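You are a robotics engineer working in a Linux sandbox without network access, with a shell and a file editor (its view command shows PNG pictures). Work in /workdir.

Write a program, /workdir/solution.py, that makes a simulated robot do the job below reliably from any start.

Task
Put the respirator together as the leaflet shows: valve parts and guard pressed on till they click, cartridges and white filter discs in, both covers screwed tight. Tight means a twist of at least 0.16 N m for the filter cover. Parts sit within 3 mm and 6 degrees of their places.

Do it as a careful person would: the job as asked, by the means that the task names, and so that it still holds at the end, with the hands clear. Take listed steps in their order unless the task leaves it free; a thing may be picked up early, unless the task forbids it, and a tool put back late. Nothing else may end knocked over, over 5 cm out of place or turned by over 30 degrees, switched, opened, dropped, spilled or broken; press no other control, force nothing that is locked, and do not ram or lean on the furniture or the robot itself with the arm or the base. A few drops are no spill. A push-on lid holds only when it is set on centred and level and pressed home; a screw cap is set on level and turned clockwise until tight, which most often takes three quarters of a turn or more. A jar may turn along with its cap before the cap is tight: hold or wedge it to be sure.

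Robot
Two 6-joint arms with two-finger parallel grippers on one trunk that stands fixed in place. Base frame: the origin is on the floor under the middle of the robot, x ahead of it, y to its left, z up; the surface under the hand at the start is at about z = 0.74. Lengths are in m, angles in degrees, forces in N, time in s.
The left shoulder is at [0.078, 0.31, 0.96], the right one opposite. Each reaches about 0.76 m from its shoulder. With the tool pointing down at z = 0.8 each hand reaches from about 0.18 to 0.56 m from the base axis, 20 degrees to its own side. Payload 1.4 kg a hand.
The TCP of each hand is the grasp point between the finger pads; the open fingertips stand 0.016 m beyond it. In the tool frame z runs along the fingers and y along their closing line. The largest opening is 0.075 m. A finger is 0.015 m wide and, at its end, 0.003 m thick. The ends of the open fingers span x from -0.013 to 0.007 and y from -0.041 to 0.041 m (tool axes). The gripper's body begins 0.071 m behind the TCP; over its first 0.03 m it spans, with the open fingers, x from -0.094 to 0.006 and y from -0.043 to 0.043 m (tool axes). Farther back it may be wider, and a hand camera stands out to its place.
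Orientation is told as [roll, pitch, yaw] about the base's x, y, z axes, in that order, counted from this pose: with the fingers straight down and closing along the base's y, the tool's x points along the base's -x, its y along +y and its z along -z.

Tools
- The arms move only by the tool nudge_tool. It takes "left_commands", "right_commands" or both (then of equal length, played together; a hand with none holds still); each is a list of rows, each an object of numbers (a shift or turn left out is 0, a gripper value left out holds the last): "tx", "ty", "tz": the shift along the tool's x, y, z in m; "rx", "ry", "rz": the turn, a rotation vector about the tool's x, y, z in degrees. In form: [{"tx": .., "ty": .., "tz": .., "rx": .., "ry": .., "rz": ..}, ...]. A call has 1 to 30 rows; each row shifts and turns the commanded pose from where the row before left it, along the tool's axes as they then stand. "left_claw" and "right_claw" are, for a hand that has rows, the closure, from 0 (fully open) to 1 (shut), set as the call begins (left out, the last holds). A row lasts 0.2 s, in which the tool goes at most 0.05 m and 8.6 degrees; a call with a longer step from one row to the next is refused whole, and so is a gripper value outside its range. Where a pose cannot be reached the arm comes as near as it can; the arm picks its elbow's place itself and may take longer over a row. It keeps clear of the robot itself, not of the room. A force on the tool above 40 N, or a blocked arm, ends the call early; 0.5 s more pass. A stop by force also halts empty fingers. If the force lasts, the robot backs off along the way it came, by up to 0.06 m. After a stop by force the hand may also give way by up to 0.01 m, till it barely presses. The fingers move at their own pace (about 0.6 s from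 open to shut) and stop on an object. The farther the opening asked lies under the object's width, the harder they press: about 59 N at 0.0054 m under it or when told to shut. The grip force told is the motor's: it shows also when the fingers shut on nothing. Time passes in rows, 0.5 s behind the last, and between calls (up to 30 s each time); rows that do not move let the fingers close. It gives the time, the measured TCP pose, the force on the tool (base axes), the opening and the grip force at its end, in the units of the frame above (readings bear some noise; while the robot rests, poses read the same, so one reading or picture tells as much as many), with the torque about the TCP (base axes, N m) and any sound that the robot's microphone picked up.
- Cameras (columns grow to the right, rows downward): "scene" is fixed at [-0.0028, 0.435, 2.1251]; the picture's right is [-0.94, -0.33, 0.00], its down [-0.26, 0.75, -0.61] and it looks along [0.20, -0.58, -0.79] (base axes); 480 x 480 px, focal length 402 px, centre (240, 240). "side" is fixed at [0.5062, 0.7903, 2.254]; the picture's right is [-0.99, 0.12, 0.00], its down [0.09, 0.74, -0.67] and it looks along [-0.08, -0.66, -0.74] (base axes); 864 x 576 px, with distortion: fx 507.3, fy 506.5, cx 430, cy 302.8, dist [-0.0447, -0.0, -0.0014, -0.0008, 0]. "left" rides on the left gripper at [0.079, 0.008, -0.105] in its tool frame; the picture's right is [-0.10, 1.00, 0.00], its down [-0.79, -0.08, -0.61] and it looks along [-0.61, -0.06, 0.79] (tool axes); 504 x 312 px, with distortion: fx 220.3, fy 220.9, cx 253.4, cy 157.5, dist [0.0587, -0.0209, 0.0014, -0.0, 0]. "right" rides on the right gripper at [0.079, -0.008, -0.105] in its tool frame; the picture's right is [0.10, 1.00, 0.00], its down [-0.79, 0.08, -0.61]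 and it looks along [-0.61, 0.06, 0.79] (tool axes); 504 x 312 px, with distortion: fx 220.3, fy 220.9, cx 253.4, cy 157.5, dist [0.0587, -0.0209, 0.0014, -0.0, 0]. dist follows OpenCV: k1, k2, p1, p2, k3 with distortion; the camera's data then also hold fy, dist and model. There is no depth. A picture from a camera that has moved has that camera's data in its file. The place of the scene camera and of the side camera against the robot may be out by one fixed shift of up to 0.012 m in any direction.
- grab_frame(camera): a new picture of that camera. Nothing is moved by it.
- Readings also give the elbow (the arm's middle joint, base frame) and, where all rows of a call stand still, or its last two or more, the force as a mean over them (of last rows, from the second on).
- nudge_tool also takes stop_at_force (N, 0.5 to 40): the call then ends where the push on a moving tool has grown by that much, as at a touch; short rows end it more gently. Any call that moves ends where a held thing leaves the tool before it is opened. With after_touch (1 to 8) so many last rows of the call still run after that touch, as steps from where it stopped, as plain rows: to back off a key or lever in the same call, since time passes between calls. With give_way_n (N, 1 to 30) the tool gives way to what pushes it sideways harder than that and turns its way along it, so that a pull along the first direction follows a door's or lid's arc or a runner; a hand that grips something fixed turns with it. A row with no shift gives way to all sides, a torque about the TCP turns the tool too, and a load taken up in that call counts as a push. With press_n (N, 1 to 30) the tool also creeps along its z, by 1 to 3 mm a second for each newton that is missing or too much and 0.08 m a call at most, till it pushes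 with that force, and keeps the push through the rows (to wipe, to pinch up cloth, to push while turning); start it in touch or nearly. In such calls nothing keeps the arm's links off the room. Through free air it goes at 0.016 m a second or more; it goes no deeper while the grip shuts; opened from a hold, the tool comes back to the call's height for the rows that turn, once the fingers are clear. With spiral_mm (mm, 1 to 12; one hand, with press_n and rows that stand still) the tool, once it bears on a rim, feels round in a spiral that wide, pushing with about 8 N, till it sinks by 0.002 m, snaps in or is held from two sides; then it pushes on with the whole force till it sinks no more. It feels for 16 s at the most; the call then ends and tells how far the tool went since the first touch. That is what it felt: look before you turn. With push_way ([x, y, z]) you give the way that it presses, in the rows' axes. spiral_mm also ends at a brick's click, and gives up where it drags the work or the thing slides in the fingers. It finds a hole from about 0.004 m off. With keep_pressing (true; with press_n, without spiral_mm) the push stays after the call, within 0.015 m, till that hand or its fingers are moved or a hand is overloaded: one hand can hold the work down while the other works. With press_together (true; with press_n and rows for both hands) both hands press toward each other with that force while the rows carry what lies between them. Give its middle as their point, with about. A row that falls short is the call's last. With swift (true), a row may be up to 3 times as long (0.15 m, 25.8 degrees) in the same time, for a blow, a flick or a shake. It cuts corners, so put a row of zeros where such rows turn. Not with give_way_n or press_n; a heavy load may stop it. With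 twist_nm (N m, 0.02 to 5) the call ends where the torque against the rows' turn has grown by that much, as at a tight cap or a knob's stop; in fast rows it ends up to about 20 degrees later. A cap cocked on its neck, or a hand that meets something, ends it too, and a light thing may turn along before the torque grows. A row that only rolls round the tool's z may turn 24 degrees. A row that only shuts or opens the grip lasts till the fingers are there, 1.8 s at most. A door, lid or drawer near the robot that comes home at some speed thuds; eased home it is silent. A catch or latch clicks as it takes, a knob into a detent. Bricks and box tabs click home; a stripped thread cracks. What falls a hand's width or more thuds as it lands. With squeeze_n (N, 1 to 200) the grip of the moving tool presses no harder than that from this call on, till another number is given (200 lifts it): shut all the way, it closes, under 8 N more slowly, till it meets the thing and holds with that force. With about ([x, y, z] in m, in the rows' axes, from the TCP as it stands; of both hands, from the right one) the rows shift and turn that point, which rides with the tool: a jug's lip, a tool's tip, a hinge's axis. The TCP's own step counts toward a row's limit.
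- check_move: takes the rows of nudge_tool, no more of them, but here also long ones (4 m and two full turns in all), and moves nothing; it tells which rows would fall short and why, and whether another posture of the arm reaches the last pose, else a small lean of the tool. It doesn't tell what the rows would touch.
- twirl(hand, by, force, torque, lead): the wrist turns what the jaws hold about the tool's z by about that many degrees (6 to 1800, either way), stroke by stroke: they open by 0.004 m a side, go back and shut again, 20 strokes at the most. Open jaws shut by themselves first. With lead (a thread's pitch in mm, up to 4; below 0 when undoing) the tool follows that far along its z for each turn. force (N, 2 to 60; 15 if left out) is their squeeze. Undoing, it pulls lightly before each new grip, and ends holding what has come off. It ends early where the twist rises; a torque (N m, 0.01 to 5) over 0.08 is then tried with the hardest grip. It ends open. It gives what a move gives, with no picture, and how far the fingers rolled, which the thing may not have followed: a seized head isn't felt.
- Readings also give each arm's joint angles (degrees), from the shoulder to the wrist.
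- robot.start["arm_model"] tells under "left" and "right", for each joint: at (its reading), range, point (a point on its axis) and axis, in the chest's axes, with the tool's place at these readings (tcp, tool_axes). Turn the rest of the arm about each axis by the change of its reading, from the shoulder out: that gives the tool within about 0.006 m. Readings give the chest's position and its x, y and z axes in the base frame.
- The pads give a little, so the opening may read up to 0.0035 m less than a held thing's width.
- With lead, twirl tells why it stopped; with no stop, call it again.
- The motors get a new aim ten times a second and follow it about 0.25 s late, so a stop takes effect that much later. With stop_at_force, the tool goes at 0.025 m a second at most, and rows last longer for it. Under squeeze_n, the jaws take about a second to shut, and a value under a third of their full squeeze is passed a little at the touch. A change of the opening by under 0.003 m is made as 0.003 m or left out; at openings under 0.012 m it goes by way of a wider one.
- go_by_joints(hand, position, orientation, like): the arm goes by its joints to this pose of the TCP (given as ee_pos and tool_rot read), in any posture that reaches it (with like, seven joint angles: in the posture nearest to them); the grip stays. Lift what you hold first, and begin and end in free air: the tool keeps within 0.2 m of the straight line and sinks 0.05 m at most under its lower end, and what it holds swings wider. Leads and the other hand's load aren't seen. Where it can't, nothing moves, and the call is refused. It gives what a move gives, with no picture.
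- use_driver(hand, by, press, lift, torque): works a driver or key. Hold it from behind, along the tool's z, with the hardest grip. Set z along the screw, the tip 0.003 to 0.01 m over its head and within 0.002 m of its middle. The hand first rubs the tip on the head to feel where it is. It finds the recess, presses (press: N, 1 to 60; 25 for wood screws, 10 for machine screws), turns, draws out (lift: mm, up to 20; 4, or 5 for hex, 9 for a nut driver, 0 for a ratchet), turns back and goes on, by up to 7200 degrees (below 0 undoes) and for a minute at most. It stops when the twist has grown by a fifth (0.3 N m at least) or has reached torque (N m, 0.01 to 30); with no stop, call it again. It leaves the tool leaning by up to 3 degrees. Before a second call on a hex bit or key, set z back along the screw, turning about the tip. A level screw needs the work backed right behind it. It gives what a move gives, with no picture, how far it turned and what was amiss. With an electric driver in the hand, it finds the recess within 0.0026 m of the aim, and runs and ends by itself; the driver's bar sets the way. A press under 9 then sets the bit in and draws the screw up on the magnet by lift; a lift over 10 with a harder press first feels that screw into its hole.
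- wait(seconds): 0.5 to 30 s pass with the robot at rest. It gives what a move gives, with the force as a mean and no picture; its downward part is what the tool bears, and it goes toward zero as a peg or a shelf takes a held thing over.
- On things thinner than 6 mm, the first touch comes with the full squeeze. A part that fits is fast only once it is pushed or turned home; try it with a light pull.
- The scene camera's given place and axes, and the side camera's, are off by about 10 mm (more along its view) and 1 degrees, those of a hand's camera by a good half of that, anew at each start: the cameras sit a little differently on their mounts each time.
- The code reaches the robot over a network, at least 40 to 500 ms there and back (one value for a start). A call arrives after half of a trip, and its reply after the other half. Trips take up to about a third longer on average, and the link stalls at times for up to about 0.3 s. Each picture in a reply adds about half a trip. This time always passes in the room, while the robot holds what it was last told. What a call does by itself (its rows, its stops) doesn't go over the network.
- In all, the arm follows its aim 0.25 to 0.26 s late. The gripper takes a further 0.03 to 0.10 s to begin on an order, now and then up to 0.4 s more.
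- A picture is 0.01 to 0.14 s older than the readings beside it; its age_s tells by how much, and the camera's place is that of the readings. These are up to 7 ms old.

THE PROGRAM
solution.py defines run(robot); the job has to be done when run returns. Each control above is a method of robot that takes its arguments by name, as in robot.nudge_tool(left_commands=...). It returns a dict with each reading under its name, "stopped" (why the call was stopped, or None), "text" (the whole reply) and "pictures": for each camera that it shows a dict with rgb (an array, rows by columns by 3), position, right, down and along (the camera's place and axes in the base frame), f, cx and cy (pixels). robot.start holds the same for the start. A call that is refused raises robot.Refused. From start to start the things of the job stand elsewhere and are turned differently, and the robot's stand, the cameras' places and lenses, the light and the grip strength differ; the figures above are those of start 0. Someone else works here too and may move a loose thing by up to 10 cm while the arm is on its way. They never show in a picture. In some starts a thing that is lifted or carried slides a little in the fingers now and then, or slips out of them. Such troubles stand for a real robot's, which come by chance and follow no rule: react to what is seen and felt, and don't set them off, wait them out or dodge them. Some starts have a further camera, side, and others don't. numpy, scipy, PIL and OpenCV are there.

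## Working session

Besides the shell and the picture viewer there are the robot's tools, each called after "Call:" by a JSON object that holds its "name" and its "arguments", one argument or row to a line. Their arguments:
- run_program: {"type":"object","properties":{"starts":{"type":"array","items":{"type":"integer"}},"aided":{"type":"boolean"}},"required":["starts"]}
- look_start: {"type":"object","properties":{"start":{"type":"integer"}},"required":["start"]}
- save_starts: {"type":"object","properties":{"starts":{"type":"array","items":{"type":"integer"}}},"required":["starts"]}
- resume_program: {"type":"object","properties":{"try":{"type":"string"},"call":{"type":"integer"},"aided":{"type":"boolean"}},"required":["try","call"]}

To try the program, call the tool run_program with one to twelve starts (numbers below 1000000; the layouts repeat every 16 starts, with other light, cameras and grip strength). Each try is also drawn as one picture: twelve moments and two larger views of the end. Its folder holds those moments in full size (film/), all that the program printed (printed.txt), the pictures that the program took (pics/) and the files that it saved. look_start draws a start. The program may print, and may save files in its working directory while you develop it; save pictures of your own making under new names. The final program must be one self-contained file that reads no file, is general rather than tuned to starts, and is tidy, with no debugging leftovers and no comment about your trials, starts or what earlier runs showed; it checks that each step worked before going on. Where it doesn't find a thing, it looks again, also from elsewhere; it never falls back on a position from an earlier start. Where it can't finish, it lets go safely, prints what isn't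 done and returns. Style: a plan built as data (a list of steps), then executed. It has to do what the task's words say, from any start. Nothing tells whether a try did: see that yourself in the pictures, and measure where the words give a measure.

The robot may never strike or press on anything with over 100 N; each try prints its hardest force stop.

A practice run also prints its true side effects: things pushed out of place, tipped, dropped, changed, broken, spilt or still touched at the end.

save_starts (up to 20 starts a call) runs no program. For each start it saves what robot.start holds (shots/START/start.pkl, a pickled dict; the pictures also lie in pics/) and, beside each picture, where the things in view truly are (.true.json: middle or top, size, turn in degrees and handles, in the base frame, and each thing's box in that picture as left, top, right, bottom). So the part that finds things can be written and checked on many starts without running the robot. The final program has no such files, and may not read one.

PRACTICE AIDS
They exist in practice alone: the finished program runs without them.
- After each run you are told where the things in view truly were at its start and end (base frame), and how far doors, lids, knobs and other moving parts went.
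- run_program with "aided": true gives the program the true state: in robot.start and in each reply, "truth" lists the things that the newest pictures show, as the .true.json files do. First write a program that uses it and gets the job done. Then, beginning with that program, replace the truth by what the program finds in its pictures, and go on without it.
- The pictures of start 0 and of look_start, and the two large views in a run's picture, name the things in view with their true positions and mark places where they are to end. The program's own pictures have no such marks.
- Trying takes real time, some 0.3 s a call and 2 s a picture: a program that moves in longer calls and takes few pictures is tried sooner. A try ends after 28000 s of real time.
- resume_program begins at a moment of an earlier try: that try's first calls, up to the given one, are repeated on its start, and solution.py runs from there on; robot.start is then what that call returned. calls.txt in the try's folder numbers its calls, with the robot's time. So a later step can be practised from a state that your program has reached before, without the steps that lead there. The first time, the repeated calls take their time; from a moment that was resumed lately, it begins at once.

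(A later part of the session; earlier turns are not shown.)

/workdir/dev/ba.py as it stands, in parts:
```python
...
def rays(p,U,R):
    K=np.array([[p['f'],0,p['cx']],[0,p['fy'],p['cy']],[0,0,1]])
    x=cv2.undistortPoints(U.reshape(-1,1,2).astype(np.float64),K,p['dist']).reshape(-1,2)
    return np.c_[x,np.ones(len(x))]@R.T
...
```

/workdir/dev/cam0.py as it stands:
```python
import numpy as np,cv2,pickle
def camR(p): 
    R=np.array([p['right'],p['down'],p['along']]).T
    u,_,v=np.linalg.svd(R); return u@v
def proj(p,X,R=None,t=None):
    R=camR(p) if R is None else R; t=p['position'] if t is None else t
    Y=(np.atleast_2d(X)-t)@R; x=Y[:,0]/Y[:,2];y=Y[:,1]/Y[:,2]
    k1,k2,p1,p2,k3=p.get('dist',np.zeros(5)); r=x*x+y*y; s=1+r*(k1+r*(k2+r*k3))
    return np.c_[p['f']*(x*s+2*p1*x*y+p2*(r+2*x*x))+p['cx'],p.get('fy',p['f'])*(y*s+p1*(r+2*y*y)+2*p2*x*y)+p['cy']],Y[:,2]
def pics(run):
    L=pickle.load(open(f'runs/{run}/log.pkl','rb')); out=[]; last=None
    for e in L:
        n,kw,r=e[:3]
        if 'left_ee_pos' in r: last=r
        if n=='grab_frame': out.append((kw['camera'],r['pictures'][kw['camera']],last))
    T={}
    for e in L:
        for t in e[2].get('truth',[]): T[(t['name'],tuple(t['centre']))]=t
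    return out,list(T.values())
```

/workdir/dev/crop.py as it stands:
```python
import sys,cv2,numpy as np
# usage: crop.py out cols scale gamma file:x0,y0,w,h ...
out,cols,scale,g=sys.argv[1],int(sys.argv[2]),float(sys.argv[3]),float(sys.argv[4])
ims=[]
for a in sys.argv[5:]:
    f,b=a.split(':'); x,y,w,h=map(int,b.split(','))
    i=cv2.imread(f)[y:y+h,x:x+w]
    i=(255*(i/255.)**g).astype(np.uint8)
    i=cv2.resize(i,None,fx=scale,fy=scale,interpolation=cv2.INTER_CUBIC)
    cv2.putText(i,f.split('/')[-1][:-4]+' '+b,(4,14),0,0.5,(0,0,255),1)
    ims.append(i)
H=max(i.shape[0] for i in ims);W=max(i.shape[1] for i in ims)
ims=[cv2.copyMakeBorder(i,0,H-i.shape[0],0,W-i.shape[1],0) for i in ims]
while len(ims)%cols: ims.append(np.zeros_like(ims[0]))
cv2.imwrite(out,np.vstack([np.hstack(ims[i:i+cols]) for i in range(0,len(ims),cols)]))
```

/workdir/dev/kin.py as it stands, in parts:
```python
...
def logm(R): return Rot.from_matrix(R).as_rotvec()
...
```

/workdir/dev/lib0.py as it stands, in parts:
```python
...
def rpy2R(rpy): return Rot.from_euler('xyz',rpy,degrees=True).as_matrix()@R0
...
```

```bash
cd /workdir; ls runs/009_start3/pics/*right.png | tail -5; python3 dev/crop.py dev/a.png 2 3 0.55 runs/009_start3/pics/0{25,29,33}_right.png:90,100,330,212 runs/009_start3/pics/057_left.png:90,100,330,212 2>&1 | tail -1; ls runs/009_start3/pics/*left.png | tail -5
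```

```text
runs/009_start3/pics/028_right.png
runs/009_start3/pics/031_right.png
runs/009_start3/pics/033_right.png
runs/009_start3/pics/035_right.png
runs/009_start3/pics/037_right.png
TypeError: 'NoneType' object is not subscriptable
runs/009_start3/pics/065_left.png
runs/009_start3/pics/067_left.png
runs/009_start3/pics/069_left.png
runs/009_start3/pics/072_left.png
runs/009_start3/pics/074_left.png
```

```bash
cd /workdir && python3 dev/crop.py dev/a.png 2 2.4 0.55 runs/009_start3/pics/0{28,33,37}_right.png:40,100,410,212 runs/009_start3/pics/065_left.png:50,100,410,212
```

```text
(no output)
```

View /workdir/dev/a.png

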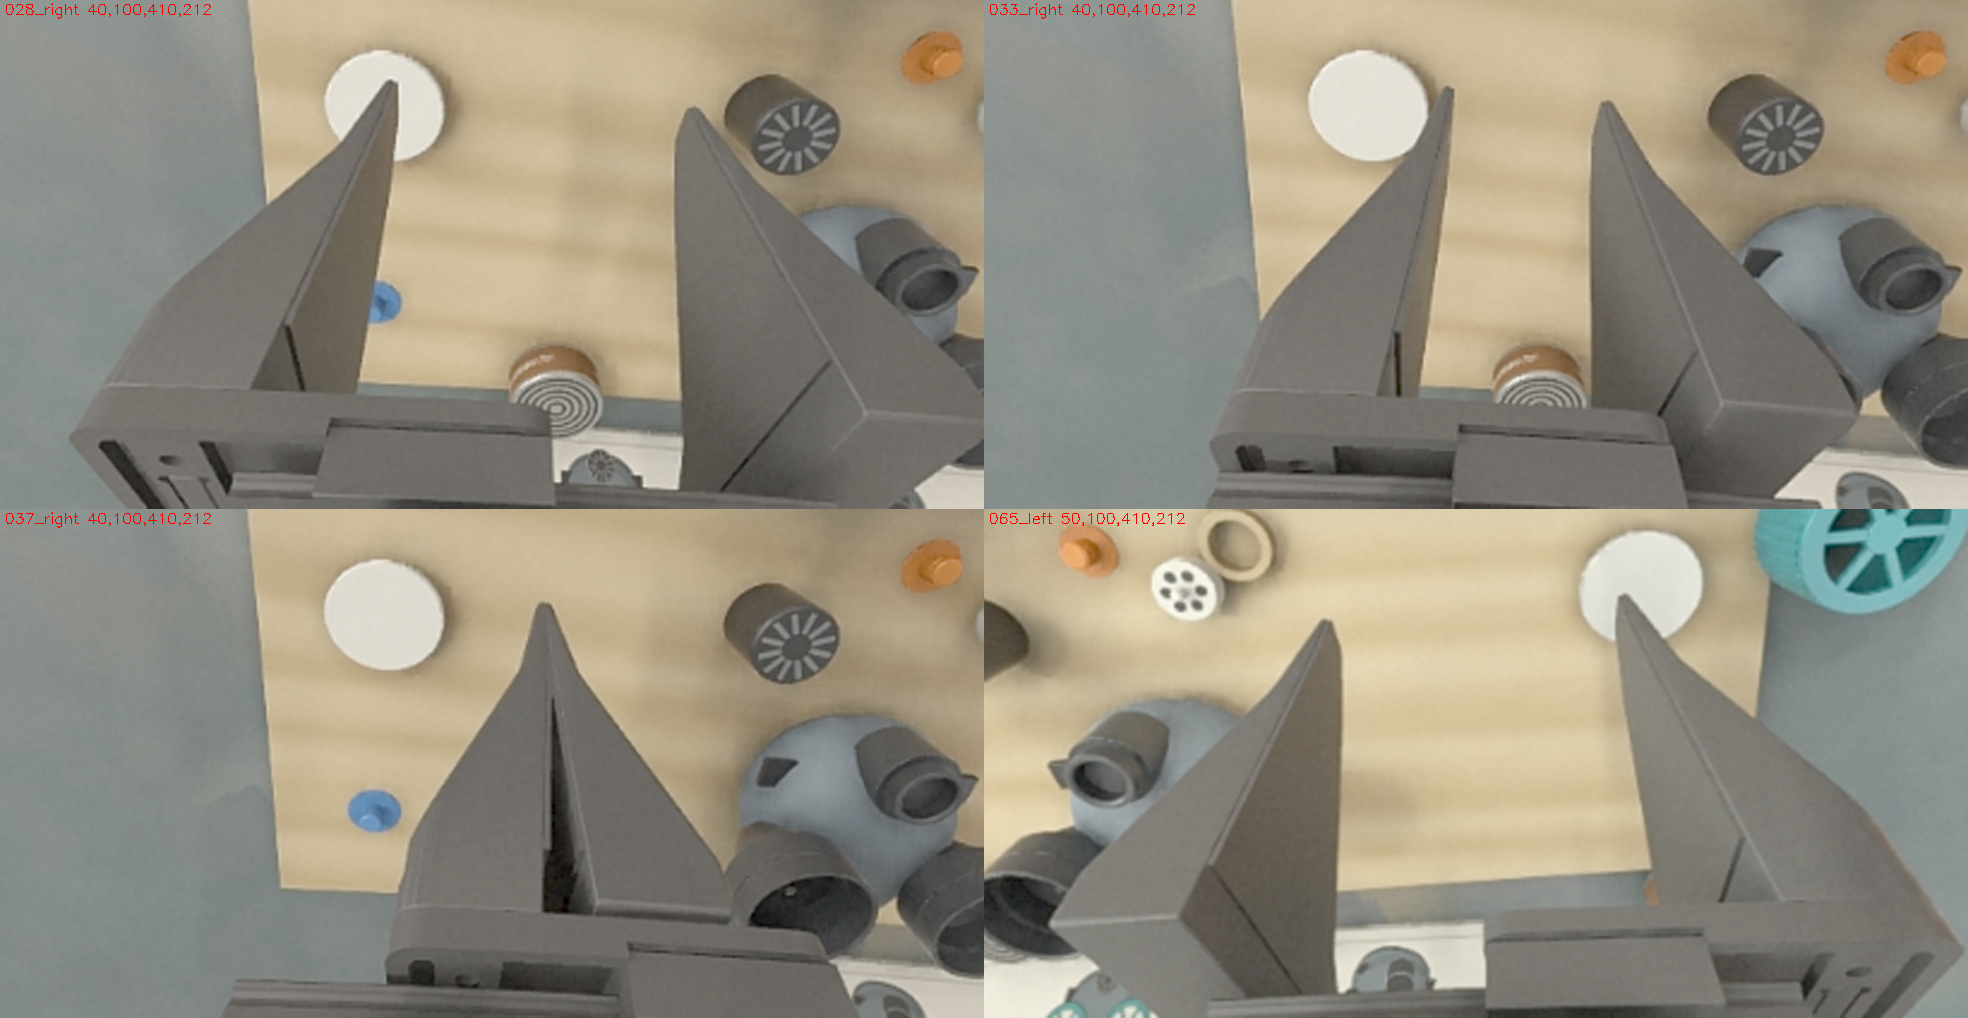

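```bash
cd /workdir && cat > dev/fing.py <<'EOF'
import sys; sys.path.insert(0,'dev')
from cam0 import *; from kin import *; from lib0 import rpy2R
import glob
from scipy.optimize import least_squares
np.set_printoptions(precision=2,suppress=True,linewidth=200)
def runs(): return [glob.glob(f'runs/0[01][09]_start{s}')[0][5:] for s in range(16)]
def mount(h):
    s=1 if h=='right' else -1
    R=np.array([[0.098*s,0.995,0],[-0.787,0.077*s,-0.612],[-0.609,0.060*s,0.791]]).T
    u,_,v=np.linalg.svd(R); return u@v,np.array([.079,-.008*s,-.105])
if __name__=='__main__':
    from ba import rays
    for s,run in enumerate(runs()):
        P,T=pics(run)
        for h in ('right','left'):
            W=[(p,r) for hh,p,r in P if hh==h]
            MR=[];Mt=[]
            for p,r in W[-4:]:
                R=rpy2R(r[h+'_tool_rot']); MR.append(R.T@camR(p)); Mt.append(R.T@(p['position']-r[h+'_ee_pos']))
            mR=Rot.from_matrix(MR).mean().as_matrix()
            if s%3==0: print(s,h,np.mean(Mt,0)*1000,np.degrees(logm(mR@mount(h)[0].T)),p['f'],p['fy'],p['cx'],p['cy'],p['dist'])
    P,T=pics(runs()[3]); p=[p for hh,p,r in P if hh=='right'][-5]
    R,t=mount('right')
    c=lambda x,y:np.array([40+x/2.4,100+y/2.4])
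    U=np.array([c(391,81),c(693,108),c(544,94)])
    f=lambda d:(proj(p,np.array([[.004,-.0385,.016],[.004,.0385,.016],[.004,0,.016]]),R,t+d)[0]-U).ravel()
    s=least_squares(f,np.zeros(3)); print(s.x*1000,s.fun); t=t+s.x
    def hit(u,ax,val):
        d=rays(p,np.array([u]),R)[0]; return (t+d*(val-t[ax])/d[ax])*1000
    print('inner far',[hit(c(*u),1,.0375) for u in ((688,110),(675,147),(678,300),(684,430),(683,488))])
    print('inner far',[hit(c(*u),1,-.0375) for u in ((398,88),(398,115),(380,260),(358,390))])
    print('inner near',[hit(c(*u),1,.0375) for u in ((694,112),(832,360),(866,412))],[hit(c(*u),1,-.0375) for u in ((391,84),(288,324))])
    print('outer',[hit(c(*u),0,.006) for u in ((700,111),(758,182),(900,335),(984,425))],[hit(c(*u),0,.006) for u in ((386,84),(342,142),(180,280),(105,385),(72,437),(330,392),(552,415))])
EOF
python3 dev/fing.py
```

```text
0 right [  78.59   -8.73 -105.18] [ 0.03  0.02 -0.04] 220.3 220.9 253.4 157.5 [ 0.06 -0.02  0.   -0.    0.  ]
0 left [  78.34    8.34 -104.96] [ 0.04  0.01 -0.1 ] 220.3 220.9 253.4 157.5 [ 0.06 -0.02  0.   -0.    0.  ]
3 right [  79.89   -7.29 -105.04] [ 0.08 -0.04  0.03] 220.3 220.9 253.4 157.5 [ 0.06 -0.02  0.   -0.    0.  ]
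3 left [  79.58    6.75 -104.61] [ 0.09 -0.09  0.  ] 220.3 220.9 253.4 157.5 [ 0.06 -0.02  0.   -0.    0.  ]
6 right [  80.26   -7.34 -104.91] [ 0.03 -0.04  0.  ] 220.3 220.9 253.4 157.5 [ 0.06 -0.02  0.   -0.    0.  ]
6 left [  79.26    6.6  -104.76] [ 0.04 -0.04 -0.05] 220.3 220.9 253.4 157.5 [ 0.06 -0.02  0.   -0.    0.  ]
9 right [  79.09   -7.22 -105.14] [ 0.05 -0.01  0.01] 220.3 220.9 253.4 157.5 [ 0.06 -0.02  0.   -0.    0.  ]
9 left [  80.17    7.23 -104.52] [ 0.05 -0.07 -0.01] 220.3 220.9 253.4 157.5 [ 0.06 -0.02  0.   -0.    0.  ]
12 right [  79.89   -8.12 -104.61] [-0.04 -0.05  0.07] 220.3 220.9 253.4 157.5 [ 0.06 -0.02  0.   -0.    0.  ]
12 left [  78.74    7.24 -104.85] [-0.05 -0.01 -0.01] 220.3 220.9 253.4 157.5 [ 0.06 -0.02  0.   -0.    0.  ]
15 right [  79.65   -6.94 -105.16] [ 0.08 -0.1   0.11] 220.3 220.9 253.4 157.5 [ 0.06 -0.02  0.   -0.    0.  ]
15 left [  80.12    7.08 -104.22] [ 0.08 -0.15  0.03] 220.3 220.9 253.4 157.5 [ 0.06 -0.02  0.   -0.    0.  ]
[-2.64 -7.29  8.02] [-0.06  0.3   0.   -0.54  0.06  0.23]
inner far [array([ 2.94, 37.5 , 15.91]), array([-9.03, 37.5 , 15.56]), array([-33.57,  37.5 , -15.37]), array([-50.09,  37.5 , -38.79]), array([-58.94,  37.5 , -47.35])]
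inner far [array([ -0.08, -37.5 ,  19.66]), array([ -7.58, -37.5 ,  18.15]), array([-30.23, -37.5 , -11.61]), array([-41.53, -37.5 , -37.7 ])]
inner near [array([ 4.8 , 37.5 , 12.36]), array([  8.49,  37.5 , -54.85]), array([  9.75,  37.5 , -62.61])] [array([  6.45, -37.5 ,  11.17]), array([ 14.08, -37.5 , -57.78])]
outer [array([ 6.  , 38.3 , 11.19]), array([  6.  ,  43.33, -14.04]), array([  6.  ,  52.84, -48.19]), array([  6.  ,  56.62, -61.36])] [array([  6.  , -38.79,  11.69]), array([  6.  , -43.37, -11.35]), array([  6.  , -58.01, -46.22]), array([  6.  , -59.22, -61.95]), array([  6.  , -59.26, -67.97]), array([  6.  , -32.  , -61.98]), array([  6.  ,  -3.16, -63.68])]
```

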